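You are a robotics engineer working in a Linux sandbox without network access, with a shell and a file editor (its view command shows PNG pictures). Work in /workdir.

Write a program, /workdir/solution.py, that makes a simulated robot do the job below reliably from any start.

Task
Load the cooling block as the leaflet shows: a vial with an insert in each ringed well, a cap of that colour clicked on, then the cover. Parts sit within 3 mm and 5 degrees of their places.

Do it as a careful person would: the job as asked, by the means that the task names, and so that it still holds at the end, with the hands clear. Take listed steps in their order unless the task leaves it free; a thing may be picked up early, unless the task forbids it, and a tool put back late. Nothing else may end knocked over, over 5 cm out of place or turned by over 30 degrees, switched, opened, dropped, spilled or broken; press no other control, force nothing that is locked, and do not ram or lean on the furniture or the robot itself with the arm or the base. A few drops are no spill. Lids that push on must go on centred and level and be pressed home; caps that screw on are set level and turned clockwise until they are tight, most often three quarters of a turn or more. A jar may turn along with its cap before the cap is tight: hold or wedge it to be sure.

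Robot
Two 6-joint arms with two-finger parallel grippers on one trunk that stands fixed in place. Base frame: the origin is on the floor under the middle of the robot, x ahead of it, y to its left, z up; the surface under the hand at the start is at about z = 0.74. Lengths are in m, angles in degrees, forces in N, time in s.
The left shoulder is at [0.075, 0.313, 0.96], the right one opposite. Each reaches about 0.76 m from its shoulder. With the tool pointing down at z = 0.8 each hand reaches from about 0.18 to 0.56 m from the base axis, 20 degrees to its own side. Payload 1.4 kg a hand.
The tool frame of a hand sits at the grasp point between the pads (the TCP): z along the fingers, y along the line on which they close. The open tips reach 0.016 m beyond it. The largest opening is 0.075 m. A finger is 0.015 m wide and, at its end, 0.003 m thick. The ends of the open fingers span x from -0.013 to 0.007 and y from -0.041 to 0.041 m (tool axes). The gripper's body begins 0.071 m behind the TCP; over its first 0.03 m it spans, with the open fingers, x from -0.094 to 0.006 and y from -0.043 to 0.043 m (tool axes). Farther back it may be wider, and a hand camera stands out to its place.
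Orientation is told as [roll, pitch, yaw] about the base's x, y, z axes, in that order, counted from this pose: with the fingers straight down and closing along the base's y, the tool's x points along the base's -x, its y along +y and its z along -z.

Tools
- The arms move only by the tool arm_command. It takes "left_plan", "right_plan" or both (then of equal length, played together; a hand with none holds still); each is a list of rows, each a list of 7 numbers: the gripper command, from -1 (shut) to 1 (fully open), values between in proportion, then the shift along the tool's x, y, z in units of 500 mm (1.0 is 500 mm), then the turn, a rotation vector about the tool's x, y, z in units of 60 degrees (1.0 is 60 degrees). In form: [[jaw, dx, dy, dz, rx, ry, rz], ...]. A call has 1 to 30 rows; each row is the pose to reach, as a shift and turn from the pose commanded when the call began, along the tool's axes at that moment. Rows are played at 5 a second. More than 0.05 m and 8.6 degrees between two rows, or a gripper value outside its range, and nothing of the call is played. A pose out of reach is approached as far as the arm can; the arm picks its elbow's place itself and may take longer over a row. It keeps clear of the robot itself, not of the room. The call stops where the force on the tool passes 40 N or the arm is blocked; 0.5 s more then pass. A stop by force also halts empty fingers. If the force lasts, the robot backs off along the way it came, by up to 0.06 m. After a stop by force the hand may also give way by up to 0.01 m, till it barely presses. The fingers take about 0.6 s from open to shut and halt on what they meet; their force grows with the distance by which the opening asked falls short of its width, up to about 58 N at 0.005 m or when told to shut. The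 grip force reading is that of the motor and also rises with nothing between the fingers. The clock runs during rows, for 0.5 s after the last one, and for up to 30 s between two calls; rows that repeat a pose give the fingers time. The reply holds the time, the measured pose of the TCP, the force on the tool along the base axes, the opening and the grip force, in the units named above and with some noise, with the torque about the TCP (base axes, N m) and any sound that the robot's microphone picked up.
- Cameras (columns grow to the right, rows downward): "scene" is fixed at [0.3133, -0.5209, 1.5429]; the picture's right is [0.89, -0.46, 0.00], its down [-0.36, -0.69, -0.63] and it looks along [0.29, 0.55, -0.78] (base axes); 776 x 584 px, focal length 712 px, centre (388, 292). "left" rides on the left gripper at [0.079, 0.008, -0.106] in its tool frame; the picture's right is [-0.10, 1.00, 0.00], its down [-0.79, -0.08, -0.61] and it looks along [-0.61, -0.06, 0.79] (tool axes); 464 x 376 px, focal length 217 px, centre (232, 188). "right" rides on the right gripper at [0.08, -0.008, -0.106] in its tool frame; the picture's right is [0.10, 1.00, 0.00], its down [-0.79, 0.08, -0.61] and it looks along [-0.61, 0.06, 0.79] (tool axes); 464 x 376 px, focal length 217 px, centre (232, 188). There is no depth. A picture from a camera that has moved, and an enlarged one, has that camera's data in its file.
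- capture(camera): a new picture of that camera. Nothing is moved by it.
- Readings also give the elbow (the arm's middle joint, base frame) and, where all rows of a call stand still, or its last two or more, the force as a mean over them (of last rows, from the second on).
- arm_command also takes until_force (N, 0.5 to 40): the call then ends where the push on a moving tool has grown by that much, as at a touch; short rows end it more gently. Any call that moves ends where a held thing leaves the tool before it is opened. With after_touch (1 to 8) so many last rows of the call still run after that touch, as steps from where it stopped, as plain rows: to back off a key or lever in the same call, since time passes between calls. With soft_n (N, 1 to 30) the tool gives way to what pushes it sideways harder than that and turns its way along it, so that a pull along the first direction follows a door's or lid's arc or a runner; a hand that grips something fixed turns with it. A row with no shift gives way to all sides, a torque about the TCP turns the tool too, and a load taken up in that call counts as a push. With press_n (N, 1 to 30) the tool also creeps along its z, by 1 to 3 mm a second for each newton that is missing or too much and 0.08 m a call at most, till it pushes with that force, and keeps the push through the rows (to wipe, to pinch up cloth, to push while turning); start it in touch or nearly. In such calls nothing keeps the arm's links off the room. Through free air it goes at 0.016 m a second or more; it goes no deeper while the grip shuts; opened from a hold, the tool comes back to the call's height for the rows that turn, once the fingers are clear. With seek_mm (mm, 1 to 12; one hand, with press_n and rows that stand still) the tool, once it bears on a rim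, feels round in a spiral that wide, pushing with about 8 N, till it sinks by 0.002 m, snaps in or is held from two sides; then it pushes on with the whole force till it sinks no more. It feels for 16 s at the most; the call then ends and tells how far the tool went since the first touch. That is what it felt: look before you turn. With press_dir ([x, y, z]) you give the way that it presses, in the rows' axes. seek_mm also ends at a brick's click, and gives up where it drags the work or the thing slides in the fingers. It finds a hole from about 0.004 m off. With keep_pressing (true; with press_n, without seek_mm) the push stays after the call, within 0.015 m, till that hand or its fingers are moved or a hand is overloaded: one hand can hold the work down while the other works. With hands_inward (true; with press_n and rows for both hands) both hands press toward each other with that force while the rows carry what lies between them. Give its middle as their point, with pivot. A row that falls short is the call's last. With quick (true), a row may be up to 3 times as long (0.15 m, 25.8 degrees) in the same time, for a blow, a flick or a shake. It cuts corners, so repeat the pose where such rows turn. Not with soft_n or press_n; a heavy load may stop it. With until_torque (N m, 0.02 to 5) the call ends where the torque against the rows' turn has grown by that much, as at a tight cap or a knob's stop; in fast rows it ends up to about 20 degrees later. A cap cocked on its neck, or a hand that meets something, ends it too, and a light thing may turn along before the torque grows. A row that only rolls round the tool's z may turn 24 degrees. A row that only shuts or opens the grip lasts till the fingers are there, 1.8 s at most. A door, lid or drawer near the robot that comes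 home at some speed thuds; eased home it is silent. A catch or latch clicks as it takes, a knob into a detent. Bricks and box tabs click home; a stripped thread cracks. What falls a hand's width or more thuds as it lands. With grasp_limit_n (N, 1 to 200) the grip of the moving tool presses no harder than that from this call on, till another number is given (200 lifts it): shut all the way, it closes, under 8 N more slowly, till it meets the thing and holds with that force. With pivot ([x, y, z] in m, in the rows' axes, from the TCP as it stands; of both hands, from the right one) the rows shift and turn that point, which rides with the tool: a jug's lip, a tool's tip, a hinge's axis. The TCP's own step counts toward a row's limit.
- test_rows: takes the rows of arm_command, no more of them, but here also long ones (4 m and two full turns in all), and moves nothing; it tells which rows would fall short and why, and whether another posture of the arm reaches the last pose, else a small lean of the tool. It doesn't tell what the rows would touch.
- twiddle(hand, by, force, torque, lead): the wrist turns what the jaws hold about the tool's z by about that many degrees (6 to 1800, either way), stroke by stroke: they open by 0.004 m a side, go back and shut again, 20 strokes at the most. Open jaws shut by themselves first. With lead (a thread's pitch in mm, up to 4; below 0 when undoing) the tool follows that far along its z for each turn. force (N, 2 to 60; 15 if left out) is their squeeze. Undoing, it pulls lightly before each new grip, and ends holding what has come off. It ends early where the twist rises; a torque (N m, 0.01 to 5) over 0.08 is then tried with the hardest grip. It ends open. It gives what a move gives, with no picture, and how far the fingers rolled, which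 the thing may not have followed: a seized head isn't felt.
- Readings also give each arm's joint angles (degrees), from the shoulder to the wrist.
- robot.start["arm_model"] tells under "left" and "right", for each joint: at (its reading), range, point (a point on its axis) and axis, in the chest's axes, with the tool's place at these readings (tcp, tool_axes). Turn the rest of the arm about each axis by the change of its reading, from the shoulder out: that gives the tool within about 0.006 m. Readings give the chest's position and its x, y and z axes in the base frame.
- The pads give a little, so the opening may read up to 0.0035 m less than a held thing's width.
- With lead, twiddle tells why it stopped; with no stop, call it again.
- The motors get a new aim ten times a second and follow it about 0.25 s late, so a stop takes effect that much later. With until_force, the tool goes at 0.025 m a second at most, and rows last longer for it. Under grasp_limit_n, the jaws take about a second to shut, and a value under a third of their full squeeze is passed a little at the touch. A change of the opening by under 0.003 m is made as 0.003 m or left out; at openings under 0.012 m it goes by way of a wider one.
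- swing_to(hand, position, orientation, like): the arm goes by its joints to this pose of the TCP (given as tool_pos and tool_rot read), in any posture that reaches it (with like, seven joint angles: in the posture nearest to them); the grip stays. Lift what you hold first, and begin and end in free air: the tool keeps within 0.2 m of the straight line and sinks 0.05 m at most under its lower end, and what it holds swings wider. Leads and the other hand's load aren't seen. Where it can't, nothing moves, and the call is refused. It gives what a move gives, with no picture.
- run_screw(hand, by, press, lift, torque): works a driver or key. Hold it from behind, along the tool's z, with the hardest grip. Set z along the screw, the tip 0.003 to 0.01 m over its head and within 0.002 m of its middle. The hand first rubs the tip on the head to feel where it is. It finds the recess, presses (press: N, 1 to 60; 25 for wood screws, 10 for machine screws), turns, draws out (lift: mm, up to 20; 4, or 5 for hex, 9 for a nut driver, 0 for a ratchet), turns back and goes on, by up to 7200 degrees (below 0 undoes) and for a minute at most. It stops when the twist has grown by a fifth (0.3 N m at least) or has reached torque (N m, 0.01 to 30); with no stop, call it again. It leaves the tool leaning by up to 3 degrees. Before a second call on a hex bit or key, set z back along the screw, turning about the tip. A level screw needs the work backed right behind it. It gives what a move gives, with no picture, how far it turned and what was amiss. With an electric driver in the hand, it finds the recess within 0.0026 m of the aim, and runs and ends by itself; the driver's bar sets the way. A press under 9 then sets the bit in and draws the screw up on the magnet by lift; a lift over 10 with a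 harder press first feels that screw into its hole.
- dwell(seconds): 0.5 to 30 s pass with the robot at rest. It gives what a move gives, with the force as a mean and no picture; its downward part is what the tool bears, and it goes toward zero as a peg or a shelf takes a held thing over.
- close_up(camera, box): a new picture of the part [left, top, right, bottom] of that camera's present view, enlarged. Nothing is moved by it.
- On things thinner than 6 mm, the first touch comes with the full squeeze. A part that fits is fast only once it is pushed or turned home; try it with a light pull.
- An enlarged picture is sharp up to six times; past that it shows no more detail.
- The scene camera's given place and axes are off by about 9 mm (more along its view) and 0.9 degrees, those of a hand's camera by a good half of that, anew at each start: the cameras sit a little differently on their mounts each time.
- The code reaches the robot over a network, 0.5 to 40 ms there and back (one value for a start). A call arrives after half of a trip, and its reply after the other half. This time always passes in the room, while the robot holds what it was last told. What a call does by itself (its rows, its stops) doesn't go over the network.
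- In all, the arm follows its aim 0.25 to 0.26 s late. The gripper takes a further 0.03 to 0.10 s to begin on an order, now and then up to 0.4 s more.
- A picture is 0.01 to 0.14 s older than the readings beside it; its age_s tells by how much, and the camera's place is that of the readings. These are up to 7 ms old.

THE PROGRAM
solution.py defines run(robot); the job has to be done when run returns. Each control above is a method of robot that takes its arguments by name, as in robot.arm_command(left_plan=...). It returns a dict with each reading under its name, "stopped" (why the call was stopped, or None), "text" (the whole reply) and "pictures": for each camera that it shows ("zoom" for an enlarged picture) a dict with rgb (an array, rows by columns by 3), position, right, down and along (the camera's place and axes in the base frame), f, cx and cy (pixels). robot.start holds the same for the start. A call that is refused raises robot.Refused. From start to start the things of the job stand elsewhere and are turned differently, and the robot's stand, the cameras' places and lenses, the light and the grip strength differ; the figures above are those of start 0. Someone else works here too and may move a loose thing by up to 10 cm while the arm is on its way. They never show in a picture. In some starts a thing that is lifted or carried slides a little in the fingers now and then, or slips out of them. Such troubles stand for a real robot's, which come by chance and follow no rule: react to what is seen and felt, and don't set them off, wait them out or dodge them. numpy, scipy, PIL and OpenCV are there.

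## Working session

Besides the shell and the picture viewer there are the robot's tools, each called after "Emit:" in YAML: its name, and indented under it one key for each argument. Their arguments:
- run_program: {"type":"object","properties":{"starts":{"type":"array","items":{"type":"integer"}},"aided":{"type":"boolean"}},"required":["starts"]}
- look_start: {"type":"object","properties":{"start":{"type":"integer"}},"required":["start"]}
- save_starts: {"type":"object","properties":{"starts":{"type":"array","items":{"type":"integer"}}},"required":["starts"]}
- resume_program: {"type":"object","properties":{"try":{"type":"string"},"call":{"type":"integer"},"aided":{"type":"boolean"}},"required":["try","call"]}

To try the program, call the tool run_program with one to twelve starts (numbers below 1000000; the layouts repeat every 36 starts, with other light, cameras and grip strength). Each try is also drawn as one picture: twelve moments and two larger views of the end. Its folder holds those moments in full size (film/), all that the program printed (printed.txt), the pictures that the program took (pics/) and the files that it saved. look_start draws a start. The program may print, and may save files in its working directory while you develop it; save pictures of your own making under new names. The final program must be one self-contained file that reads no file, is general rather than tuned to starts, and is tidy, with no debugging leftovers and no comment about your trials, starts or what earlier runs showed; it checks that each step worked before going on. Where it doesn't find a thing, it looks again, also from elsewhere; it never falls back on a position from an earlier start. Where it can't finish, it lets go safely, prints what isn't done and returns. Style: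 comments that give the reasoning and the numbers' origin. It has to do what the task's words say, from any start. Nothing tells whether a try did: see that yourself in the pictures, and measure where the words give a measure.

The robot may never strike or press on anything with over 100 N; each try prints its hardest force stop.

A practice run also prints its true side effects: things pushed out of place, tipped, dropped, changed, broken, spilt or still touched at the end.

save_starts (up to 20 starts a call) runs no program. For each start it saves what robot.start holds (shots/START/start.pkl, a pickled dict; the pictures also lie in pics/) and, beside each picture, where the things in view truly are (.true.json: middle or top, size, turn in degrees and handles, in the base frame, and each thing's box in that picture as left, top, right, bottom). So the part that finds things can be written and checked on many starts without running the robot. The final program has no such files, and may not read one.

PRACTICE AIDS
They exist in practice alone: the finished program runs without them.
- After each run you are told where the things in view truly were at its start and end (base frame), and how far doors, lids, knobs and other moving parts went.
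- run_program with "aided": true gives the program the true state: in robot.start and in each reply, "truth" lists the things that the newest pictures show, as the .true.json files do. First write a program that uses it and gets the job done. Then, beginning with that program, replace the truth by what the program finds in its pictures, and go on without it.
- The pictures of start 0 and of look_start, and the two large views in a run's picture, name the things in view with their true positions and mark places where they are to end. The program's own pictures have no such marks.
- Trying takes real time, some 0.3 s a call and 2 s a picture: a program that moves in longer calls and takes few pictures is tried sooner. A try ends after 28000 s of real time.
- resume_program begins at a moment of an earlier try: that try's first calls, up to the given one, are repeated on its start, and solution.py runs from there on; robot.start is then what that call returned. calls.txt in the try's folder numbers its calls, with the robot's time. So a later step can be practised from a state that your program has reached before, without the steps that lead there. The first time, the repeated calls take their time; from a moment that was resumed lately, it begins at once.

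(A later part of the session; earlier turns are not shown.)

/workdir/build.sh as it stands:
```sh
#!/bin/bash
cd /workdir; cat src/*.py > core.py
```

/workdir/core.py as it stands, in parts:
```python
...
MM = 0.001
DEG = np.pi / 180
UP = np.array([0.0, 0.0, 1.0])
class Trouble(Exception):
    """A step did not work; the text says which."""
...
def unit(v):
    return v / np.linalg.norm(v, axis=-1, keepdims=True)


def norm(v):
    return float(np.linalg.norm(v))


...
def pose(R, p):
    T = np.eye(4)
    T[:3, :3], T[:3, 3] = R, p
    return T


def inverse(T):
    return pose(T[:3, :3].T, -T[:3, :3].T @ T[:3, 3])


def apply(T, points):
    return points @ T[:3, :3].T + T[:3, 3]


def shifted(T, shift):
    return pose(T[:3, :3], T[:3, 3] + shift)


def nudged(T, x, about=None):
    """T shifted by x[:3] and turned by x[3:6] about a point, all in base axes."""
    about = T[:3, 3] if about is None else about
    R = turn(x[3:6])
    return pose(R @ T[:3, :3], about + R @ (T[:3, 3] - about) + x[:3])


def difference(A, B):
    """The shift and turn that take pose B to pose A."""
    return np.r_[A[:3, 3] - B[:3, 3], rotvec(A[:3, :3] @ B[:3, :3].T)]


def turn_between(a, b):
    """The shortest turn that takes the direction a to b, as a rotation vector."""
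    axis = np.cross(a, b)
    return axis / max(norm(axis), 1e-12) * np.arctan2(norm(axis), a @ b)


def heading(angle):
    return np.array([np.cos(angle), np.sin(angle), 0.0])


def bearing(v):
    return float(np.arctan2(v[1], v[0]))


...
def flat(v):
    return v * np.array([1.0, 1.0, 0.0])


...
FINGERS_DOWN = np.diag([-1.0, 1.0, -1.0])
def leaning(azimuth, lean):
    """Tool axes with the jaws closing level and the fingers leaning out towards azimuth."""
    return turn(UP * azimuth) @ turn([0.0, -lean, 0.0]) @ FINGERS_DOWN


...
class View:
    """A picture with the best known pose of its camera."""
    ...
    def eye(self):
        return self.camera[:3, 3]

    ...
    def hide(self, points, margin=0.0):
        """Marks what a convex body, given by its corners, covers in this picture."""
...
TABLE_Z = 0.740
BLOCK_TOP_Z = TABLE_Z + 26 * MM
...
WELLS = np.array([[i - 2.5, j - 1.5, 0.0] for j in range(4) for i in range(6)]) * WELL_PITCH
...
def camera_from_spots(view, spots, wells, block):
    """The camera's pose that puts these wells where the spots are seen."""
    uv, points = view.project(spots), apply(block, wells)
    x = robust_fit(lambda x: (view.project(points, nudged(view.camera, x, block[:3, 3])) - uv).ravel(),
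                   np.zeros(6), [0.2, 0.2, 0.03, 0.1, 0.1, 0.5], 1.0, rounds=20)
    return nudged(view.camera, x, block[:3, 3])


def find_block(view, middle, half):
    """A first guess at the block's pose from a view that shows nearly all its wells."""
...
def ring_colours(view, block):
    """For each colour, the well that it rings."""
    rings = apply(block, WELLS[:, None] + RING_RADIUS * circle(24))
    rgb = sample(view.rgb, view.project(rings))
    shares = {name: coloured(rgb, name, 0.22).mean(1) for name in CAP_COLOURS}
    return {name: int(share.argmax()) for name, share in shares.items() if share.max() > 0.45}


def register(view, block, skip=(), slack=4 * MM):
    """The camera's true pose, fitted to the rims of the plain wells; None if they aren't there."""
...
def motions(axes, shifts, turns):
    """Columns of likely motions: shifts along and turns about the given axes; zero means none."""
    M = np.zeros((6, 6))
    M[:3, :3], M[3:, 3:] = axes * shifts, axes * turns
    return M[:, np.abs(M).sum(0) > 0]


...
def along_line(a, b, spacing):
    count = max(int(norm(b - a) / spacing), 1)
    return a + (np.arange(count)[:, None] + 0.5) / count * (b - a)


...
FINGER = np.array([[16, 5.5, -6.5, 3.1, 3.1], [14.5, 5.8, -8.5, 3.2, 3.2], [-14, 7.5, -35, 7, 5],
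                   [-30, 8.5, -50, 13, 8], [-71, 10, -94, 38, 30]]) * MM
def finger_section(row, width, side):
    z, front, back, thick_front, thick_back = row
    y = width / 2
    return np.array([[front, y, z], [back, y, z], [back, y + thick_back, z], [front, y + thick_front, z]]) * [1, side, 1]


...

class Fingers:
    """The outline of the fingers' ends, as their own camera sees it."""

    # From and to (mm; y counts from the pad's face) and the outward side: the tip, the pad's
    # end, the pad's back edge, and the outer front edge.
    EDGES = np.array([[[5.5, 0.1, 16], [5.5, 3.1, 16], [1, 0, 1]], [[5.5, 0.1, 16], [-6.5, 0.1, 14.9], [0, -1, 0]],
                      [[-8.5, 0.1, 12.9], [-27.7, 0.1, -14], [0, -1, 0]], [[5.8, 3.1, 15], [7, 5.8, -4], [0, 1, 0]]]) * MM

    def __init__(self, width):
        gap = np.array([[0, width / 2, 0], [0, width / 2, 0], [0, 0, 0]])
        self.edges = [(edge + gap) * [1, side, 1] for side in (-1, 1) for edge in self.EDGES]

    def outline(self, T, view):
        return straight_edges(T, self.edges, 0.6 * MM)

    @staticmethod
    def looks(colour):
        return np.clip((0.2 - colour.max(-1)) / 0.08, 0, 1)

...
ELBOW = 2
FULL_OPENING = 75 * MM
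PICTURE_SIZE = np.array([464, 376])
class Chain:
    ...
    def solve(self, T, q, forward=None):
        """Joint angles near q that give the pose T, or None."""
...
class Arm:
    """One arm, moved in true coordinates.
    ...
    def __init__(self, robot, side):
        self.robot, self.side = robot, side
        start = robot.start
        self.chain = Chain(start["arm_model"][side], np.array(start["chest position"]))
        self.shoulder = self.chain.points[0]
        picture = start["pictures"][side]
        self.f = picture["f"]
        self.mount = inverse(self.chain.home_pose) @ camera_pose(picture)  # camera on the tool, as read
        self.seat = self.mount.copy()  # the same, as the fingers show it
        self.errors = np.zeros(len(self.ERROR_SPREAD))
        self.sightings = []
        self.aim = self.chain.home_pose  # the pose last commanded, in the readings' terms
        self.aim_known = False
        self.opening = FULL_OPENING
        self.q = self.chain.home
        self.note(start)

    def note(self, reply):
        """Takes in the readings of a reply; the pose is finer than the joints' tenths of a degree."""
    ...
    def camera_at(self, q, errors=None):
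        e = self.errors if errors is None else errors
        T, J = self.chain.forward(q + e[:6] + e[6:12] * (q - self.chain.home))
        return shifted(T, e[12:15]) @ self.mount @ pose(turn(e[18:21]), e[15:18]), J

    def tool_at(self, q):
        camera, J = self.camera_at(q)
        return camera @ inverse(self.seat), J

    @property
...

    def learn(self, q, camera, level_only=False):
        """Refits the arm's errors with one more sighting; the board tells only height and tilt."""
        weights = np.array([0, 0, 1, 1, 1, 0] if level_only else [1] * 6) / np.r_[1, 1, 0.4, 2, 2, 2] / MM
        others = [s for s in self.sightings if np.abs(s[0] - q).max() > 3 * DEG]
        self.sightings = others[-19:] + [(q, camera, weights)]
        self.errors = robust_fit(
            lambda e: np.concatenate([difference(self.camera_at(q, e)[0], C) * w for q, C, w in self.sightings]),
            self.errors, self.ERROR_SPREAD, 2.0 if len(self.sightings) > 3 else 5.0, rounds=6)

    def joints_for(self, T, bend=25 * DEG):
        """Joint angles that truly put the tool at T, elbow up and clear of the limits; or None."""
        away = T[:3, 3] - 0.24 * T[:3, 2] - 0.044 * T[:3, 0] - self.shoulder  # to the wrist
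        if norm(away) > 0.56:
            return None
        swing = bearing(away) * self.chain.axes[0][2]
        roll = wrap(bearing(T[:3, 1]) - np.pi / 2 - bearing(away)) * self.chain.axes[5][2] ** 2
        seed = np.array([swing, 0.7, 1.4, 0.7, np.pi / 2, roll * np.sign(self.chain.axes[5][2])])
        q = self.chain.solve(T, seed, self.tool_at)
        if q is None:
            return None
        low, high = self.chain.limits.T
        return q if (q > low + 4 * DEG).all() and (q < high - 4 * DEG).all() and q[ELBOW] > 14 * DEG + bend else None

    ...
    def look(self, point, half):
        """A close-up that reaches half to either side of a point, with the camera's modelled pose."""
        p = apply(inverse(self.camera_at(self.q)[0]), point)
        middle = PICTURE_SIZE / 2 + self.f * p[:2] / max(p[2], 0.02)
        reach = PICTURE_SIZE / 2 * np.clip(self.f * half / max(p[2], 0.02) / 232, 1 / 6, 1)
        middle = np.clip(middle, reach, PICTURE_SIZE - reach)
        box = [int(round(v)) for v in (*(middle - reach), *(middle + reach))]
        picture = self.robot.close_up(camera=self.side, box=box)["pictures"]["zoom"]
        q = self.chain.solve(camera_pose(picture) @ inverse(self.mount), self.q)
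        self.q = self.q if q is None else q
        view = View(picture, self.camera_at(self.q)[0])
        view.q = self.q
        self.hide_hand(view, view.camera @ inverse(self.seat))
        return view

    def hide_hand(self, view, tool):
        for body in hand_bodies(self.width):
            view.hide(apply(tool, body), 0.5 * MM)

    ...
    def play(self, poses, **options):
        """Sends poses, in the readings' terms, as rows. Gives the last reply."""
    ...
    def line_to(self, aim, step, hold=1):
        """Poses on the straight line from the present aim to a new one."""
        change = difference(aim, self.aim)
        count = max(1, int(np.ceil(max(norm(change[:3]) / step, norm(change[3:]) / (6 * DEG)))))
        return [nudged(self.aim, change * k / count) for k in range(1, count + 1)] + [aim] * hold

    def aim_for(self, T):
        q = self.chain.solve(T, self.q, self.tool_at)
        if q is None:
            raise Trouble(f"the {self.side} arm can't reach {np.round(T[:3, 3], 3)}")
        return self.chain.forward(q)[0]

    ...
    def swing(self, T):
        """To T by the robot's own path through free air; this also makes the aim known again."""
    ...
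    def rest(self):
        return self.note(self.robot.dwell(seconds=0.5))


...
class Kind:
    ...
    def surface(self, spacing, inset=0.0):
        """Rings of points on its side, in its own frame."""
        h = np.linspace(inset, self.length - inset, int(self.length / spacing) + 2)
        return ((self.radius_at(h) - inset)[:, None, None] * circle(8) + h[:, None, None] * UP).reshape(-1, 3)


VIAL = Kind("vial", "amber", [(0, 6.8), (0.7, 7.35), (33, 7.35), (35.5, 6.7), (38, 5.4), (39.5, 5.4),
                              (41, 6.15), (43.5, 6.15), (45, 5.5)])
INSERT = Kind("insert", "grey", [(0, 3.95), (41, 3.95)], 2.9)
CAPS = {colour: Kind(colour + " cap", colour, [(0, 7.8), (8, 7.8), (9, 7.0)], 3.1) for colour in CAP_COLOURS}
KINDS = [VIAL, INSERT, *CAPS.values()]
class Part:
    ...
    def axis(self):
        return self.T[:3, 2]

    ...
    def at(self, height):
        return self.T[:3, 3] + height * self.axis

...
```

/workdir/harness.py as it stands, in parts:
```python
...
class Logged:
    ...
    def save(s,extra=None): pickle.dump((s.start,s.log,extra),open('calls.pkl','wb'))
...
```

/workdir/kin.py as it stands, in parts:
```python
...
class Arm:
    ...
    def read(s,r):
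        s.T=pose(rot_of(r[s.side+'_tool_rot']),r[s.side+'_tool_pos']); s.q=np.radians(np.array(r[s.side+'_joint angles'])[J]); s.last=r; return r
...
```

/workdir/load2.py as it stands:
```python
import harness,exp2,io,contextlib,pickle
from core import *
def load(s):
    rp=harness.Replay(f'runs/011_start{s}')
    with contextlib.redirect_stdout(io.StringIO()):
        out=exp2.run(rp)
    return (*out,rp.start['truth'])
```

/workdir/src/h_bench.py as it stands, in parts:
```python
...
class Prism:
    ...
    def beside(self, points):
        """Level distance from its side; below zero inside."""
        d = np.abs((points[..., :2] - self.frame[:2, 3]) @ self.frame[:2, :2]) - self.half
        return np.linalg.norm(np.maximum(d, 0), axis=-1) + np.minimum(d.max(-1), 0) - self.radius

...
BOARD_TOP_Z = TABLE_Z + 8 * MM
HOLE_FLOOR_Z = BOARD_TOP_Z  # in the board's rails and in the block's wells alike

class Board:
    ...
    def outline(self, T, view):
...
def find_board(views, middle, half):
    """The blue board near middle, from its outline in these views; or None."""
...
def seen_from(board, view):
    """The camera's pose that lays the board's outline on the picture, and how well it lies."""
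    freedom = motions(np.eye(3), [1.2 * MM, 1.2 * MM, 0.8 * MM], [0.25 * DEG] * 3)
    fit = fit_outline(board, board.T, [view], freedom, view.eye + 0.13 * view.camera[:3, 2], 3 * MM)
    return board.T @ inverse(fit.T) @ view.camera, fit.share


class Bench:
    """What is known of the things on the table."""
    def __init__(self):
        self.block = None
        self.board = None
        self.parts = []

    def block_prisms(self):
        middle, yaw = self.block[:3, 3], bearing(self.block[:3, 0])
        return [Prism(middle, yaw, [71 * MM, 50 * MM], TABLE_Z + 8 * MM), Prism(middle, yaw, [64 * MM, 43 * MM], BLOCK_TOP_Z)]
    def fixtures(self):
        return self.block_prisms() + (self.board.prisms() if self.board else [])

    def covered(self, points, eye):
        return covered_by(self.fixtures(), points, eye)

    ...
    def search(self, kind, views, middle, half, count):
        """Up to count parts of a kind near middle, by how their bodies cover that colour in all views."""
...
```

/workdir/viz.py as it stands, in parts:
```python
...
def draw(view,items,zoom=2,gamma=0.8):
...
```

```bash
cd /workdir; cat > exp3.py <<'E'
from core import *
def run(robot):
    L,R=Arm(robot,'left'),Arm(robot,'right')
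    R.swing(pose(leaning(0,0),[0.36,-0.33,0.98]))
    T0=pose(leaning(-30*DEG,30*DEG),[0.48,0.0,0.87])
    L.swing(T0); L.rest()
    def test(name,f,n=10):
        P=[L.read]
        for i in range(n): f((-1)**i); P.append(L.read)
        D=np.array([difference(a,b) for a,b in zip(P[1:],P)])[1:]*1000
        print(name,np.sqrt((D**2).mean(0)).round(2))
    def rows(x,n,hold,**kw):
        return lambda s: L.note(robot.arm_command(left_plan=[[1]+list(s*np.array(x)*min(k+1,n)/n) for k in range(n+hold)],**kw))
    test('still',rows([0]*6,1,2),5)
    for d in (1e-6,2e-5,1e-4,3e-4): test(f'y {d}',rows([0,d/.5,0,0,0,0],1,2))
    test('y 1e-4 hold10',rows([0,2e-4,0,0,0,0],1,10))
    test('y 1e-4 ramp10',rows([0,2e-4,0,0,0,0],10,1))
    test('y 1e-4 single',rows([0,2e-4,0,0,0,0],1,0))
    test('rot .05',rows([0,0,0,.05/60,0,0],1,2))
    test('until',rows([0,2e-4,0,0,0,0],1,2,until_force=30))
    test('soft',rows([0,2e-4,0,0,0,0],1,2,soft_n=30))
    test('swing',lambda s:(L.swing(shifted(T0,[0,s*5e-5,0])),L.rest()))
E
```

```text
(no output)
```

Emit:
run_program:
  starts: [38]

```text
start 38: the program ran to its end; ended at 167 s after 128 calls; force stops 0; side effects: none; picture: runs/013_start38/film.png
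truly, at the start (base frame, m): amber vial middle [0.526, 0.185, 0.77], turned -90.0 degrees; vial insert middle [0.482, 0.185, 0.768], turned -90.0 degrees; amber vial middle [0.526, 0.14, 0.77], turned -90.0 degrees; vial insert middle [0.482, 0.14, 0.768], turned -90.0 degrees; amber vial middle [0.549, 0.09, 0.77], turned -107.0 degrees; vial insert middle [0.482, 0.095, 0.768], turned -90.0 degrees; clear block cover middle [0.5, -0.263, 0.783], turned -175.0 degrees; red snap cap middle [0.442, 0.095, 0.752], turned -90.0 degrees; yellow snap cap middle [0.442, 0.185, 0.752], turned -90.0 degrees; green snap cap middle [0.442, 0.14, 0.752], turned -90.0 degrees; vial cooling block middle [0.49, -0.06, 0.753], turned -90.0 degrees; cover board middle [0.48, -0.252, 0.744], turned -89.0 degrees; vial board middle [0.49, 0.14, 0.752], turned -90.0 degrees; vial set leaflet middle [0.71, -0.087, 0.873], turned -91.0 degrees; yellow duster middle [0.608, 0.346, 0.757], its own corners [[0.501, 0.416, 0.741], [0.505, 0.313, 0.741], [0.697, 0.337, 0.741], [0.648, 0.455, 0.741]], 33% lying open
truly, at the end (base frame, m): amber vial middle [0.526, 0.185, 0.77], turned -90.0 degrees; vial insert middle [0.482, 0.185, 0.768], turned -90.0 degrees; amber vial middle [0.526, 0.14, 0.77], turned -90.0 degrees; vial insert middle [0.482, 0.14, 0.768], turned -90.0 degrees; amber vial middle [0.549, 0.09, 0.77], turned -107.0 degrees; vial insert middle [0.482, 0.095, 0.768], turned -90.0 degrees; clear block cover middle [0.5, -0.263, 0.783], turned -175.0 degrees; red snap cap middle [0.442, 0.095, 0.752], turned -90.0 degrees; yellow snap cap middle [0.442, 0.185, 0.752], turned -90.0 degrees; green snap cap middle [0.442, 0.14, 0.752], turned -90.0 degrees; vial cooling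 block middle [0.49, -0.06, 0.753], turned -90.0 degrees; vial board middle [0.49, 0.14, 0.752], turned -90.0 degrees; vial set leaflet middle [0.71, -0.087, 0.873], turned -91.0 degrees; cover board middle [0.48, -0.252, 0.744], turned -89.0 degrees; yellow duster middle [0.608, 0.346, 0.757], its own corners [[0.501, 0.416, 0.741], [0.505, 0.313, 0.741], [0.697, 0.337, 0.741], [0.648, 0.455, 0.741]], 33% lying open
still [0.07 0.05 0.05 0.   0.   0.  ]
y 1e-06 [0.05 0.07 0.11 0.29 0.51 0.  ]
y 2e-05 [0.05 0.05 0.05 0.   0.   0.  ]
y 0.0001 [0.26 0.36 0.24 0.41 0.71 0.58]
y 0.0003 [0.12 0.21 0.05 0.   0.   0.  ]
y 1e-4 hold10 [0.24 0.32 0.45 1.07 0.62 0.71]
y 1e-4 ramp10 [0.18 0.18 0.22 0.6  0.76 0.29]
y 1e-4 single [0.13 0.16 0.11 0.   0.   0.  ]
rot .05 [0.27 0.18 0.28 0.29 0.5  0.  ]
until [0.38 0.36 0.07 0.29 0.5  0.58]
soft [0. 0. 0. 0. 0. 0.]
swing [0. 0. 0. 0. 0. 0.]
```

```bash
cd /workdir; cat > exp3.py <<'E'
from core import *
def run(robot):
    L,R=Arm(robot,'left'),Arm(robot,'right')
    R.swing(pose(leaning(0,0),[0.36,-0.33,0.98]))
    T0=pose(leaning(-30*DEG,30*DEG),[0.48,0.0,0.89])
    d=unit(np.array([-.6,.8,-.3])); 
    def swing_raw(aim):
        angles = Rotation.from_matrix(aim[:3, :3] @ FINGERS_DOWN).as_euler("xyz", degrees=True)
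        L.note(robot.swing_to(hand='left',position=aim[:3,3].tolist(),orientation=angles.tolist())); L.aim=aim; L.rest()
    def rows(n,hold,**kw):
        return lambda A: L.play([nudged(L.aim,difference(A,L.aim)*(i+1)/n) for i in range(n)]+[A]*hold,**kw)
    for step in (.3,1.5):
      for name,f in (('1row',rows(1,2)),('1row0',rows(1,0)),('8rows',rows(8,2)),('25rows',rows(25,2)),('soft',rows(2,2,soft_n=30)),('swing',swing_raw)):
        L.swing(T0); rows(10,2)(shifted(L.aim,d*10*MM)); P=[L.read]
        for i in range(10): f(shifted(L.aim,d*step*MM)); P.append(L.read)
        D=np.array([difference(a,b)[:3] for a,b in zip(P[1:],P)])*1000-d*step
        print(step,name,D.mean(0).round(2),D.std(0).round(2))
E
```

```text
(no output)
```

Emit:
run_program:
  starts: [38]

```text
start 38: the program ran to its end; ended at 314 s after 165 calls; force stops 0; side effects: none; picture: runs/014_start38/film.png
truly, at the start (base frame, m): amber vial middle [0.526, 0.185, 0.77], turned -90.0 degrees; vial insert middle [0.482, 0.185, 0.768], turned -90.0 degrees; amber vial middle [0.526, 0.14, 0.77], turned -90.0 degrees; vial insert middle [0.482, 0.14, 0.768], turned -90.0 degrees; amber vial middle [0.549, 0.09, 0.77], turned -107.0 degrees; vial insert middle [0.482, 0.095, 0.768], turned -90.0 degrees; clear block cover middle [0.5, -0.263, 0.783], turned -175.0 degrees; red snap cap middle [0.442, 0.095, 0.752], turned -90.0 degrees; yellow snap cap middle [0.442, 0.185, 0.752], turned -90.0 degrees; green snap cap middle [0.442, 0.14, 0.752], turned -90.0 degrees; vial cooling block middle [0.49, -0.06, 0.753], turned -90.0 degrees; cover board middle [0.48, -0.252, 0.744], turned -89.0 degrees; vial board middle [0.49, 0.14, 0.752], turned -90.0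 degrees; vial set leaflet middle [0.71, -0.087, 0.873], turned -91.0 degrees; yellow duster middle [0.608, 0.346, 0.757], its own corners [[0.501, 0.416, 0.741], [0.505, 0.313, 0.741], [0.697, 0.337, 0.741], [0.648, 0.455, 0.741]], 33% lying open
truly, at the end (base frame, m): amber vial middle [0.526, 0.185, 0.77], turned -90.0 degrees; vial insert middle [0.482, 0.185, 0.768], turned -90.0 degrees; amber vial middle [0.526, 0.14, 0.77], turned -90.0 degrees; vial insert middle [0.482, 0.14, 0.768], turned -90.0 degrees; amber vial middle [0.549, 0.09, 0.77], turned -107.0 degrees; vial insert middle [0.482, 0.095, 0.768], turned -90.0 degrees; clear block cover middle [0.5, -0.263, 0.783], turned -175.0 degrees; red snap cap middle [0.442, 0.095, 0.752], turned -90.0 degrees; yellow snap cap middle [0.442, 0.185, 0.752], turned -90.0 degrees; green snap cap middle [0.442, 0.14, 0.752], turned -90.0 degrees; vial cooling block middle [0.49, -0.06, 0.753], turned -90.0 degrees; vial board middle [0.49, 0.14, 0.752], turned -90.0 degrees; vial set leaflet middle [0.71, -0.087, 0.873], turned -91.0 degrees; cover board middle [0.48, -0.252, 0.744], turned -89.0 degrees; yellow duster middle [0.608, 0.346, 0.757], its own corners [[0.501, 0.416, 0.741], [0.505, 0.313, 0.741], [0.697, 0.337, 0.741], [0.648, 0.455, 0.741]], 33% lying open
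0.3 1row [-0.09  0.11  0.09] [0.47 0.45 0.25]
0.3 1row0 [-0.11  0.09  0.09] [0.52 0.44 0.6 ]
0.3 8rows [-0.02  0.03  0.09] [0.28 0.22 0.46]
0.3 25rows [ 0.08 -0.02  0.11] [0.29 0.22 0.31]
0.3 soft [-0.09  0.01  0.03] [0.38 0.27 0.26]
0.3 swing [-0.01 -0.05  0.13] [0.42 0.22 0.3 ]
1.5 1row [ 0.04 -0.23 -0.01] [0.47 0.26 0.57]
1.5 1row0 [0.03 0.07 0.07] [0.53 0.49 0.36]
1.5 8rows [-0.02  0.   -0.06] [0.68 0.46 0.71]
1.5 25rows [0.03 0.03 0.12] [0.86 0.44 0.83]
1.5 soft [-0.03  0.02 -0.04] [0.51 0.26 0.44]
1.5 swing [-0.05 -0.04 -0.06] [0.39 0.3  0.42]
```

```bash
cd /workdir
python - <<'E'
s=open('src/f_arm.py').read()
s=s.replace('''        self.errors = np.zeros(len(self.ERROR_SPREAD))
''','''        self.errors = np.zeros(len(self.ERROR_SPREAD))
        self.bias = np.eye(4)  # what the last picture showed beyond the model, such as the joints' play
''')
s=s.replace('''        camera, J = self.camera_at(q)
        return camera @ inverse(self.seat), J
''','''        camera, J = self.camera_at(q)
        return self.bias @ camera @ inverse(self.seat), J
''')
s=s.replace('''    def joints_for(''','''    def trust(self, view, camera):
        """Takes this true pose of a view's camera as the arm's place until the next swing."""
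        view.camera = camera
        self.bias = camera @ inverse(self.camera_at(view.q)[0])

    def joints_for(''')
s=s.replace("p = apply(inverse(self.camera_at(self.q)[0]), point)","p = apply(inverse(self.tool @ self.seat), point)")
s=s.replace("view = View(picture, self.camera_at(self.q)[0])","view = View(picture, self.tool @ self.seat)")
s=s.replace('''            self.errors, self.ERROR_SPREAD, 2.0 if len(self.sightings) > 3 else 5.0, rounds=6)
''','''            self.errors, self.ERROR_SPREAD, 2.0 if len(self.sightings) > 3 else 5.0, rounds=6)
        self.bias = np.eye(4)
''')
s=s.replace('''    def learn(self, q, camera, level_only=False):
        """Refits the arm's errors with one more sighting; the board tells only height and tilt."""
        weights = np.array([0, 0, 1, 1, 1, 0] if level_only else [1] * 6) / np.r_[1, 1, 0.4, 2, 2, 2] / MM
''','''    def learn(self, q, camera):
        """Refits the arm's errors with one more sighting."""
        weights = 1 / np.r_[1, 1, 0.5, 2, 2, 2] / MM  # the play of the first joint spares the height
''').replace("[(q, camera, weights)]","[(q, camera)]").replace("C) * w for q, C, w in","C) * weights for q, C in")
i=s.index("    def aim_for(")
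s=s[:i]+'''    def solve(self, T):
        q = self.chain.solve(T, self.q, self.tool_at)
        if q is None:
            raise Trouble(f"the {self.side} arm can't reach {np.round(T[:3, 3], 3)}")
        return q

    def move(self, T, step=15 * MM, lead=0.8, **options):
        """Straight to the true pose T, aiming ahead by a share of what friction holds each joint back."""
        q = self.solve(T)
        q += lead * JOINT_LAG * np.clip((q - self.q) / (2 * JOINT_LAG), -1, 1)
        return self.play(self.line_to(self.chain.forward(q)[0], step, hold=2), **options)

    def nudge(self, T, gain=0.8):
        """Adds to the aim a share of what is missing to the true pose T."""
        q = self.chain.solve(self.aim, self.q) + gain * (self.solve(T) - self.q)
        return self.play(self.line_to(self.chain.forward(q)[0], 3 * MM, hold=2))

    def settle(self, T, across=0.8 * MM, height=1.0 * MM, tries=4):
        """Nudges the tool till the readings are this near to T; tells whether they are."""
        for left in range(tries, -1, -1):
            error = difference(T, self.tool)
            if norm(error[:2]) < across and abs(error[2]) < height:
                return True
            if left and self.nudge(T)["stopped"]:
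                break
        return False

    def shift(self, shift, step=5 * MM, **options):
        """Moves the aim by this much; it needn't be known where the aim is."""
        shift = self.read[:3, :3] @ self.tool[:3, :3].T @ shift
        return self.play(self.line_to(shifted(self.aim, shift), step), **options)

    def swing(self, T):
        """To T by the robot's own path through free air; this also makes the aim known again."""
        self.bias = np.eye(4)
        q = self.joints_for(T, bend=8 * DEG)
        if q is None:
            raise Trouble(f"the {self.side} arm can't reach {np.round(T[:3, 3], 3)}")
        aim = self.chain.forward(q)[0]
        angles = Rotation.from_matrix(aim[:3, :3] @ FINGERS_DOWN).as_euler("xyz", degrees=True)
        reply = self.note(self.robot.swing_to(hand=self.side, position=aim[:3, 3].tolist(), orientation=angles.tolist(),
                                              like=np.degrees(np.insert(q, 2, 0.0)).tolist()))
        self.aim, self.aim_known = (self.read, False) if reply["stopped"] else (aim, True)
        return self.rest()

    def set_jaws(self, opening, rows=2, **options):
        self.opening = opening
        return self.play([self.aim] * rows, **options)

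    def press(self, force, **options):
        """Pushes straight down; afterwards the aim lies somewhere near the tool."""
        down = (self.tool[:3, :3].T @ -UP).tolist()
        reply = self.play([self.aim] * 3, press_n=force, press_dir=down, **options)
        self.aim, self.aim_known = self.read, False
        return reply

    def rest(self):
        return self.note(self.robot.dwell(seconds=0.5))
'''
s=s.replace("FULL_OPENING = 75 * MM","JOINT_LAG = np.array([0.2, 0.4, 0.27, 0.2, 0.27, 0.2]) * DEG  # by which friction stops each short of its aim\nFULL_OPENING = 75 * MM")
open('src/f_arm.py','w').write(s)
s=open('src/h_bench.py').read()
s=s.replace('''        self.parts = []
''','''        self.parts = []
        self.clutter = []
        self.wall_x = np.inf
''').replace('''    def covered(self''','''    def clearance(self, points, without=None):
        """The least gap between each set of points and all that stands on the table.

        A brush with the top of something heavy does no harm, so that gap counts more.
        """
        wall = (self.wall_x - points[..., 0]) * np.cos(LEAFLET_LEAN) + (points[..., 2] - TABLE_Z) * np.sin(LEAFLET_LEAN)
        gap = np.minimum(3 * (points[..., 2] - TABLE_Z), wall)
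        for prism in self.fixtures():
            gap = np.minimum(gap, np.maximum(prism.beside(points), 3 * (points[..., 2] - prism.top)))
        for prism in self.clutter + [part.prism() for part in self.parts if part is not without]:
            gap = np.minimum(gap, prism.gap(points))
        return gap.min(-1)

    def covered(self''').replace("HOLE_FLOOR_Z =","LEAFLET_LEAN = 24 * DEG  # it stands behind the block and the board, and leans back at least so far\nHOLE_FLOOR_Z =")
open('src/h_bench.py','w').write(s)
s=open('src/e_hand.py').read()
s=s.replace('''class Fingers:''','''def hand_points(width):
    """Points on the hand's lower edges: what would touch first from above."""
    points = []
    for side in (-1, 1):
        sections = [finger_section(row, width, side) for row in FINGER]
        points += [along_line(sections[0][a], sections[0][b], 3 * MM) for a, b in ((0, 1), (3, 2))]
        for low, high in zip(sections, sections[1:]):
            spacing = 4 * MM if high[0, 2] > -0.04 else 8 * MM
            points += [low] + [along_line(a, b, spacing) for a, b in zip(low, high)]
            points.append(along_line((low[0] + low[3]) / 2, (high[0] + high[3]) / 2, spacing))
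    for x, z in ((-0.094, -0.071), (-0.094, -0.101), (0.01, -0.071)):
        points.append(along_line(np.array([x, -0.055, z]), np.array([x, 0.055, z]), 9 * MM))
    g = np.linspace(-17, 17, 4) * MM  # the camera's housing, on its stalk
    points.append(np.array([0.084, 0, -0.112]) + np.stack(np.meshgrid(g, 1.4 * g, g[[0, -1]]), -1).reshape(-1, 3))
    return np.concatenate(points)


class Fingers:''')
open('src/e_hand.py','w').write(s)
E
cat > src/i_grasps.py <<'E'

# ---------------------------------------------------------------- choosing grasps

PAD = np.array([1.0, 0.0, 13.0]) * MM  # the spot between the pads that is laid on a part's axis
# Where on its axis a standing part is taken: high enough for the fingertips to stay above
# the well or the vial it goes into, or above the board that a cap lies on.
GRIP_HEIGHT = {VIAL: 28 * MM, INSERT: 36 * MM, **{cap: 6 * MM for cap in CAPS.values()}}


class Grasp:
    """A way to hold a part: the hand's azimuth and lean, the opening, and where on the axis and the pads."""

    def __init__(self, part, azimuth, lean, opening, height, forward=0.0):
        self.azimuth, self.lean, self.opening = azimuth, lean, opening
        self.height, self.pad = height, PAD + [forward, 0, 0]
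        self.tool = self.tool_for(part)

    def tool_for(self, part):
        R = leaning(self.azimuth, self.lean)
        return pose(R, part.at(self.height) - R @ self.pad)


def ranked(bench, part, grasps, costs):
    """The grasps that keep clear of everything else, the best first."""
    hands = {opening: hand_points(opening) for opening in {g.opening for g in grasps}}
    gaps = bench.clearance(np.array([apply(g.tool, hands[g.opening]) for g in grasps]), without=part)
    order = np.argsort(np.array(costs) - np.minimum(gaps, 4.5 * MM) / MM)
    return [grasps[k] for k in order if gaps[k] > 1.0 * MM]


def upright_grasps(bench, arm, part, leans):
    """Grasps for a standing part. At 25 degrees of lean the fingers are narrowest about its axis."""
    natural = bearing(part.middle - arm.shoulder)
    grasps, costs = [], []
    for swing in np.arange(-100, 101, 10):
        for lean in leans:
            for spare, forward in ((10, 0), (10, 2.5), (6, 0), (6, 2.5)):
                opening = 2 * part.kind.radius + spare * MM
                grasps.append(Grasp(part, natural + swing * DEG, lean * DEG, opening, GRIP_HEIGHT[part.kind], forward * MM))
                costs.append(abs(swing) / 60 + abs(lean - 27) / 12 + (10 - spare) / 3 + forward / 2.5)
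    return [g for g in ranked(bench, part, grasps, costs)[:150]]
E
cat > src/j_job.py <<'E'

# ---------------------------------------------------------------- the job

CLEAR_Z = TABLE_Z + 72 * MM  # what is carried passes this high: 15 mm over a capped vial
GRIP_FORCE = 20


class Job:
    def __init__(self, robot):
        self.robot = robot
        self.left, self.right = Arm(robot, "left"), Arm(robot, "right")
        self.bench = Bench()
        self.rings = {}
        self.loaded = {}

    def log(self, *a):
        pass

    def well(self, colour):
        return apply(self.bench.block, WELLS[self.rings[colour]])

    def stance(self, arm, point, swing, lean):
        """A pose with the TCP at point, turned by swing from the arm's own direction, leaning as reach needs."""
        for more in (0, 5, 10, 15, 20):
            T = pose(leaning(bearing(point - arm.shoulder) + swing * DEG, (lean + more) * DEG), point)
            if arm.joints_for(T) is not None:
                return T
        return None

    def visit(self, arm, point, swing, lean):
        T = self.stance(arm, point, swing, lean)
        if T is None:
            return False
        try:
            arm.swing(T)
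        except self.robot.Refused:
            return False
        return True

    # -- getting the bearings

    def locate_block(self):
        """Looks down from high up till the block's wells and its three rings show."""
        arm = self.left
        for x, y in ((0.44, 0.12), (0.42, 0.0), (0.46, 0.22), (0.36, 0.05)):
            if not self.visit(arm, np.array([x, y, 0.95]), 5, 5):
                continue
            for across in (-0.12, 0.0, -0.24):
                middle = np.array([x + 0.08, y + across, BLOCK_TOP_Z])
                view = arm.look(middle, 0.16)
                found = find_block(view, middle, 0.16)
                if found:
                    block, spots, wells = found
                    arm.learn(view.q, camera_from_spots(view, spots, wells, block))
                    view = arm.look(block[:3, 3], 0.09)
                    view.camera = register(view, block, slack=6 * MM)
                    rings = ring_colours(view, block) if view.camera is not None else {}
                    if len(set(rings.values())) == 3:
                        self.bench.block, self.rings = block, rings
                        arm.learn(view.q, view.camera)
                        return
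        raise Trouble("the block with its three rings wasn't found")

    def sight(self, arm):
        """One sighting of the block for the arm's error model; tells whether there was one."""
        block = self.bench.block
        if len(arm.sightings) < 4:  # the model may still miss by more than a well's pitch
            view = arm.look(block[:3, 3], 0.16)
            found = find_block(view, block[:3, 3], 0.16)
            if not found:
                return False
            wells = found[2] * np.sign(found[0][:3, 0] @ block[:3, 0])
            arm.learn(view.q, camera_from_spots(view, found[1], wells, block))
        view = arm.look(block[:3, 3], 0.09)
        camera = register(view, block, self.rings.values(), 6 * MM)
        if camera is not None:
            arm.learn(view.q, camera)
        return camera is not None

    def find_fingers(self, arm):
        """Finds where the fingertips truly are before the camera; tells whether they showed."""
        view = arm.look(apply(arm.tool, np.array([0, 0, 8 * MM])), 0.052)
        view.camera, view.hidden[:] = arm.mount, 0
        freedom = motions(np.eye(3), [5 * MM] * 3, [0, 0, 0.4 * DEG])
        fit = fit_outline(Fingers(arm.width), np.eye(4), [view], freedom, np.zeros(3), 11 * MM)
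        self.log("fingers", arm.side, fit.share, difference(fit.T, np.eye(4)) * 1000)
        if fit.share > 0.7:
            arm.seat = inverse(fit.T) @ arm.mount
        return fit.share > 0.7

    def calibrate(self, arm, stances):
        """Shows the arm the block from several stances, coming lower as its errors become known."""
        fingers = False
        for offset, swing, lean in stances:
            point = self.bench.block[:3, 3] + offset
            point[2] = max(point[2], 0.93 - 0.04 * len(arm.sightings))
            if self.visit(arm, point, swing, lean):
                self.sight(arm)
                fingers = fingers or (lean > 20 and self.find_fingers(arm))  # leaning, they show against the leaflet
        if len(arm.sightings) < 3 or not fingers:
            raise Trouble(f"the {arm.side} hand's true place couldn't be measured")

    def get_bearings(self):
        self.right.swing(pose(leaning(0, 0), [0.36, -0.33, 0.98]))
        self.locate_block()
        self.calibrate(self.left, [((-0.05, 0.06, 0.12), 0, 20), ((-0.03, 0, 0.08), -15, 32), ((-0.03, 0.03, 0.08), 25, 28),
                                   ((0, 0.22, 0.08), -45, 25), ((-0.05, 0.2, 0.16), -25, 5)])
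        self.calibrate(self.right, [((-0.1, -0.1, 0.18), 0, 10), ((-0.08, -0.07, 0.13), 0, 25), ((-0.05, -0.17, 0.14), 25, 10),
                                    ((-0.08, -0.05, 0.1), 20, 30)])
        self.bench.wall_x = self.bench.block[0, 3] + 0.095

    def watch(self):
        """Parks the right hand where its camera sees the wells from the other side."""
        corner = self.bench.block[:3, 3] + [-0.03, -0.03, 0]
        self.right.swing(pose(leaning(35 * DEG, 33 * DEG), corner - 0.15 * heading(35 * DEG) + 0.08 * UP))
        self.sight(self.right)

    # -- looking

    def anchor(self, arm, view):
        """Corrects a view's camera, and the arm's place, by the board in it."""
        camera, share = seen_from(self.bench.board, view)
        if share > 0.5:
            arm.trust(view, camera)
        return share > 0.5

    def survey(self):
        arm, bench = self.left, self.bench
        middle = bench.block[:3, 3] * [1, 1, 0] + [0, 0.2, BOARD_TOP_Z]
        views = []
        for offset, swing, lean in (((-0.02, 0, 0.17), 0, 0), ((-0.02, -0.06, 0.16), 25, 5), ((-0.02, 0.06, 0.16), -25, 5)):
            if self.visit(arm, middle + offset, swing, lean):
                views.append(arm.look(middle, 0.17))
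        bench.board = find_board(views, middle, 0.16)
        for view in views:
            self.anchor(arm, view)
        bench.parts = [part for kind in KINDS for part in bench.search(kind, views, middle, 0.15, 3 if kind in (VIAL, INSERT) else 1)]
        self.log("survey", [(p.kind.name, p.upright, p.middle.round(3)) for p in bench.parts])

    # -- carrying

    def travel(self, T, below):
        """Up, across and down to T; below is how far the hand or its load hangs under the TCP."""
        arm = self.left
        height = CLEAR_Z + below
        if arm.tool[2, 3] < height - 3 * MM:
            arm.shift(UP * (height - arm.tool[2, 3] + 4 * MM), 12 * MM)
        if not arm.aim_known:
            arm.swing(arm.tool)
        arm.bias = np.eye(4)
        over = shifted(T, UP * max(height - T[2, 3], 0))
        arm.move(over, 30 * MM)

    def pick(self, part, grasp):
        arm = self.left
        arm.opening = grasp.opening
        self.travel(grasp.tool, 20 * MM)
        reach = part.kind.length - grasp.height + 10 * MM  # from here the fingertips are just above it
        for lift in (reach, 0.0):
            view = arm.look(part.middle, 0.06)
            self.anchor(arm, view)
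            fit = part.fit([view], 0.6)
            self.log("pick look", fit.share, fit.visible, (fit.T[:3, 3] - part.T[:3, 3]) * 1000)
            part.T = fit.T
            T = shifted(grasp.tool_for(part), lift * UP)
            if not lift:
                arm.settle(shifted(T, reach * UP), 1.2 * MM, 4 * MM)
            arm.move(T, 6 * MM)
        ok = arm.settle(T, 1.2 * MM, 1.0 * MM)
        self.log("at grasp", ok, difference(T, arm.tool) * 1000)
        reply = arm.set_jaws(0.0, 5, grasp_limit_n=GRIP_FORCE)
        self.log("grip", arm.width, reply["left_finger_force"])
        grip = inverse(arm.tool) @ part.T
        # the pads centre it
        grip[1, 3] -= (grip[:3, 3] + grasp.height * grip[:3, 2])[1]
        self.grip = grip
        self.bench.parts.remove(part)

    def look_both(self, point, part):
        views = []
        for arm, half in ((self.left, 0.045), (self.right, 0.04)):
            view = arm.look(point, half)
            self.left.hide_hand(view, self.left.tool)
            hidden = view.hidden.copy()
            for other in self.bench.parts + [part]:
                view.hide(apply(other.T, other.kind.surface(20 * MM)), 1.5 * MM)
            camera = register(view, self.bench.block, self.rings.values(), 3 * MM)
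            view.hidden = hidden
            if camera is not None:
                arm.trust(view, camera)
            else:
                self.log("no registration", arm.side)
            views.append(view)
        return views

    def measure(self, part, point):
        arm = self.left
        part.T = arm.tool @ self.grip
        views = self.look_both(point, part)
        part.T = arm.tool @ self.grip
        tool = arm.tool
        freedom = motions(tool[:3, :3], np.array([1.5, 0.6, 1.5]) * MM, np.array([1, 2, 1]) * DEG)
        fit = fit_outline(part, part.T, views, freedom, apply(tool, PAD), 4 * MM)
        self.log("held", fit.shares, fit.visible, difference(inverse(tool) @ fit.T, self.grip) * 1000)
        part.T = fit.T
        self.grip = inverse(tool) @ fit.T
        self.last = views, part
        return views

    def tool_to_put(self, part, foot):
        """The tool's pose that stands the held part upright with its foot here."""
        return nudged(self.left.tool, np.r_[foot - part.at(0), turn_between(part.axis, UP)], part.at(0))

    def fit_in(self, part, grasp, colour):
        arm = self.left
        mouth = self.well(colour) if part.kind is VIAL else self.loaded[colour].top
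        natural = bearing(mouth - arm.shoulder)
        for swing in (5, 0, 10, -10):
            R = leaning(natural + swing * DEG, grasp.lean)
            T = pose(R, mouth + 8 * MM * UP - R @ self.grip[:3, 3])
            if arm.joints_for(T) is not None:
                break
        self.travel(T, T[2, 3] - mouth[2] - 8 * MM)
        arm.move(T, 8 * MM)
        for k in range(6):
            views = self.measure(part, mouth + 6 * MM * UP)
            if part.kind is not VIAL and k == 0:
                vial = self.loaded[colour]
                fit = fit_outline(vial, vial.T, views, motions(np.eye(3), [0.3 * MM] * 3, [1 * DEG, 1 * DEG, 0]), vial.at(9 * MM), 2 * MM)
                self.log("vial", fit.shares, fit.visible, difference(fit.T, vial.T) * 1000)
                vial.T = fit.T
                mouth = vial.top
            error = part.at(0) - mouth
            self.log("error", error * 1000, "tilt", turn_between(UP, part.axis) / DEG)
            if norm(error[:2]) < 0.7 * MM and error[2] < 4 * MM:
                break
            T = self.tool_to_put(part, mouth + 2.5 * MM * UP)
            arm.move(T, 3 * MM) if k == 0 else arm.nudge(T)
        before = arm.tool
        reply = arm.press(12 if part.kind in CAPS.values() else 5, seek_mm=3)
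        self.log("seek", reply["text"].split("\n")[:2], reply["stopped"], difference(arm.tool, before) * 1000, arm.force)
        self.measure(part, mouth + 6 * MM * UP)
        self.log("after", (part.at(0) - mouth) * 1000, turn_between(UP, part.axis) / DEG)
        arm.set_jaws(grasp.opening, 3)
        arm.shift(0.03 * UP)
        if part.kind is VIAL:
            part.T = pose(np.eye(3), flat(mouth) + HOLE_FLOOR_Z * UP)
            self.loaded[colour] = part
            self.bench.parts.append(part)

    def load(self, kind, colour):
        arm = self.left
        part = min((p for p in self.bench.parts if p.kind is kind and p not in self.loaded.values()), key=lambda p: p.middle[1])
        mouth = self.well(colour) + 0.075 * UP
        leans = [l for l in (20, 25, 30, 35, 40) if arm.joints_for(pose(leaning(bearing(mouth - arm.shoulder), l * DEG), mouth)) is not None]
        grasp = next(g for g in upright_grasps(self.bench, arm, part, leans) if arm.joints_for(shifted(g.tool, 0.08 * UP)) is not None)
        self.log("==", kind.name, colour, "az", grasp.azimuth / DEG, "lean", grasp.lean / DEG, grasp.opening)
        self.pick(part, grasp)
        self.fit_in(part, grasp, colour)

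    def run(self):
        self.get_bearings()
        self.watch()
        self.survey()
        for kind in (VIAL, INSERT, None):
            for colour in ("green", "yellow", "red"):
                self.load(kind or CAPS[colour], colour)
E
./build.sh
cat > dev.py <<'E'
"""dev wrapper: logging, overlays"""
import traceback,time,os,re
import numpy as np,cv2
import core,harness,viz
np.set_printoptions(precision=2,suppress=True,linewidth=200)
def fmt(a):
    if isinstance(a,(float,np.floating)): return f'{a:.3g}' if abs(a)<1 else f'{a:.1f}'
    return str(a)
def make(robot,out='.'):
    f=open(out+'/log.txt','w'); t0=time.time()
    def log(self,*a): print(f'[{getattr(robot,"n",0)}]',*map(fmt,a),file=f,flush=True)
    core.Job.log=log
    fo=core.fit_outline
    if not hasattr(core,'_fo'): core._fo=fo
    os.makedirs(out+'/fits',exist_ok=True); cnt=[0]
    def fit_outline(shape,T,views,*a,**k):
        fit=core._fo(shape,T,views,*a,**k)
        if len(views)<=2 and not isinstance(shape,core.Board):
            ims=[viz.draw(v,[(shape.outline(fit.T,v)[0],(0,255,255))],1.5) for v in views]; cnt[0]+=1
            cv2.imwrite(f'{out}/fits/{getattr(robot,"n",0):04d}_{cnt[0]:03d}.jpg',np.hstack(ims)[...,::-1])
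        return fit
    core.fit_outline=fit_outline
    return core.Job(robot),f
def run(robot):
    r=harness.Logged(robot); job,f=make(r)
    try: job.run()
    except Exception: print(traceback.format_exc()[-600:]); traceback.print_exc(file=f)
    finally: r.save(); f.close()
E
cat > solution.py <<'E'
import sys; sys.path.insert(0,'/workdir')
from dev import run
E
```

```text
(no output)
```

Emit:
run_program:
  starts: [8]

```text
start 8: the program ran to its end; ended at 493 s after 378 calls; force stops 0; side effects: wv vial0 is still touched; picture: runs/015_start8/film.png
truly, at the start (base frame, m): amber vial middle [0.523, 0.247, 0.77], turned -81.0 degrees; vial insert middle [0.48, 0.241, 0.768], turned -81.0 degrees; amber vial middle [0.53, 0.203, 0.77], turned -81.0 degrees; vial insert middle [0.487, 0.196, 0.768], turned -81.0 degrees; amber vial middle [0.537, 0.159, 0.77], turned -81.0 degrees; vial insert middle [0.494, 0.152, 0.768], turned -81.0 degrees; clear block cover middle [0.5, -0.166, 0.782], turned -95.0 degrees; red snap cap middle [0.454, 0.145, 0.752], turned -81.0 degrees; yellow snap cap middle [0.44, 0.234, 0.752], turned -81.0 degrees; green snap cap middle [0.447, 0.19, 0.752], turned -81.0 degrees; vial cooling block middle [0.49, -0.01, 0.753], turned -90.0 degrees; cover board middle [0.474, -0.212, 0.744], turned -97.0 degrees; vial board middle [0.495, 0.197, 0.752], turned -81.0 degrees
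truly, at the end (base frame, m): amber vial middle [0.461, 0.04, 0.771], turned -108.0 degrees; vial insert middle [0.473, 0.24, 0.769], turned -82.0 degrees; amber vial middle [0.5, -0.001, 0.77], turned -104.0 degrees; vial insert middle [0.5, 0.0, 0.771], turned -104.0 degrees; amber vial middle [0.46, -0.04, 0.77], turned -99.0 degrees; vial insert middle [0.46, -0.04, 0.771], turned -111.0 degrees; clear block cover middle [0.5, -0.166, 0.782], turned -95.0 degrees; red snap cap middle [0.437, 0.151, 0.752], turned -91.0 degrees; yellow snap cap middle [0.422, 0.236, 0.752], turned -83.0 degrees; green snap cap middle [0.39, 0.192, 0.744], turned -179.0 degrees; vial cooling block middle [0.49, -0.01, 0.753], turned -90.0 degrees; vial board middle [0.488, 0.197, 0.752], turned -81.0 degrees; cover board middle [0.474, -0.212, 0.744], turned -97.0 degrees; vial set leaflet middle [0.76, -0.004, 0.873], turned -96.0 degrees; yellow duster middle [0.608, 0.396, 0.757], its own corners [[0.501, 0.466, 0.741], [0.505, 0.363, 0.741], [0.697, 0.387, 0.741], [0.648, 0.505, 0.741]], 33% lying open
```

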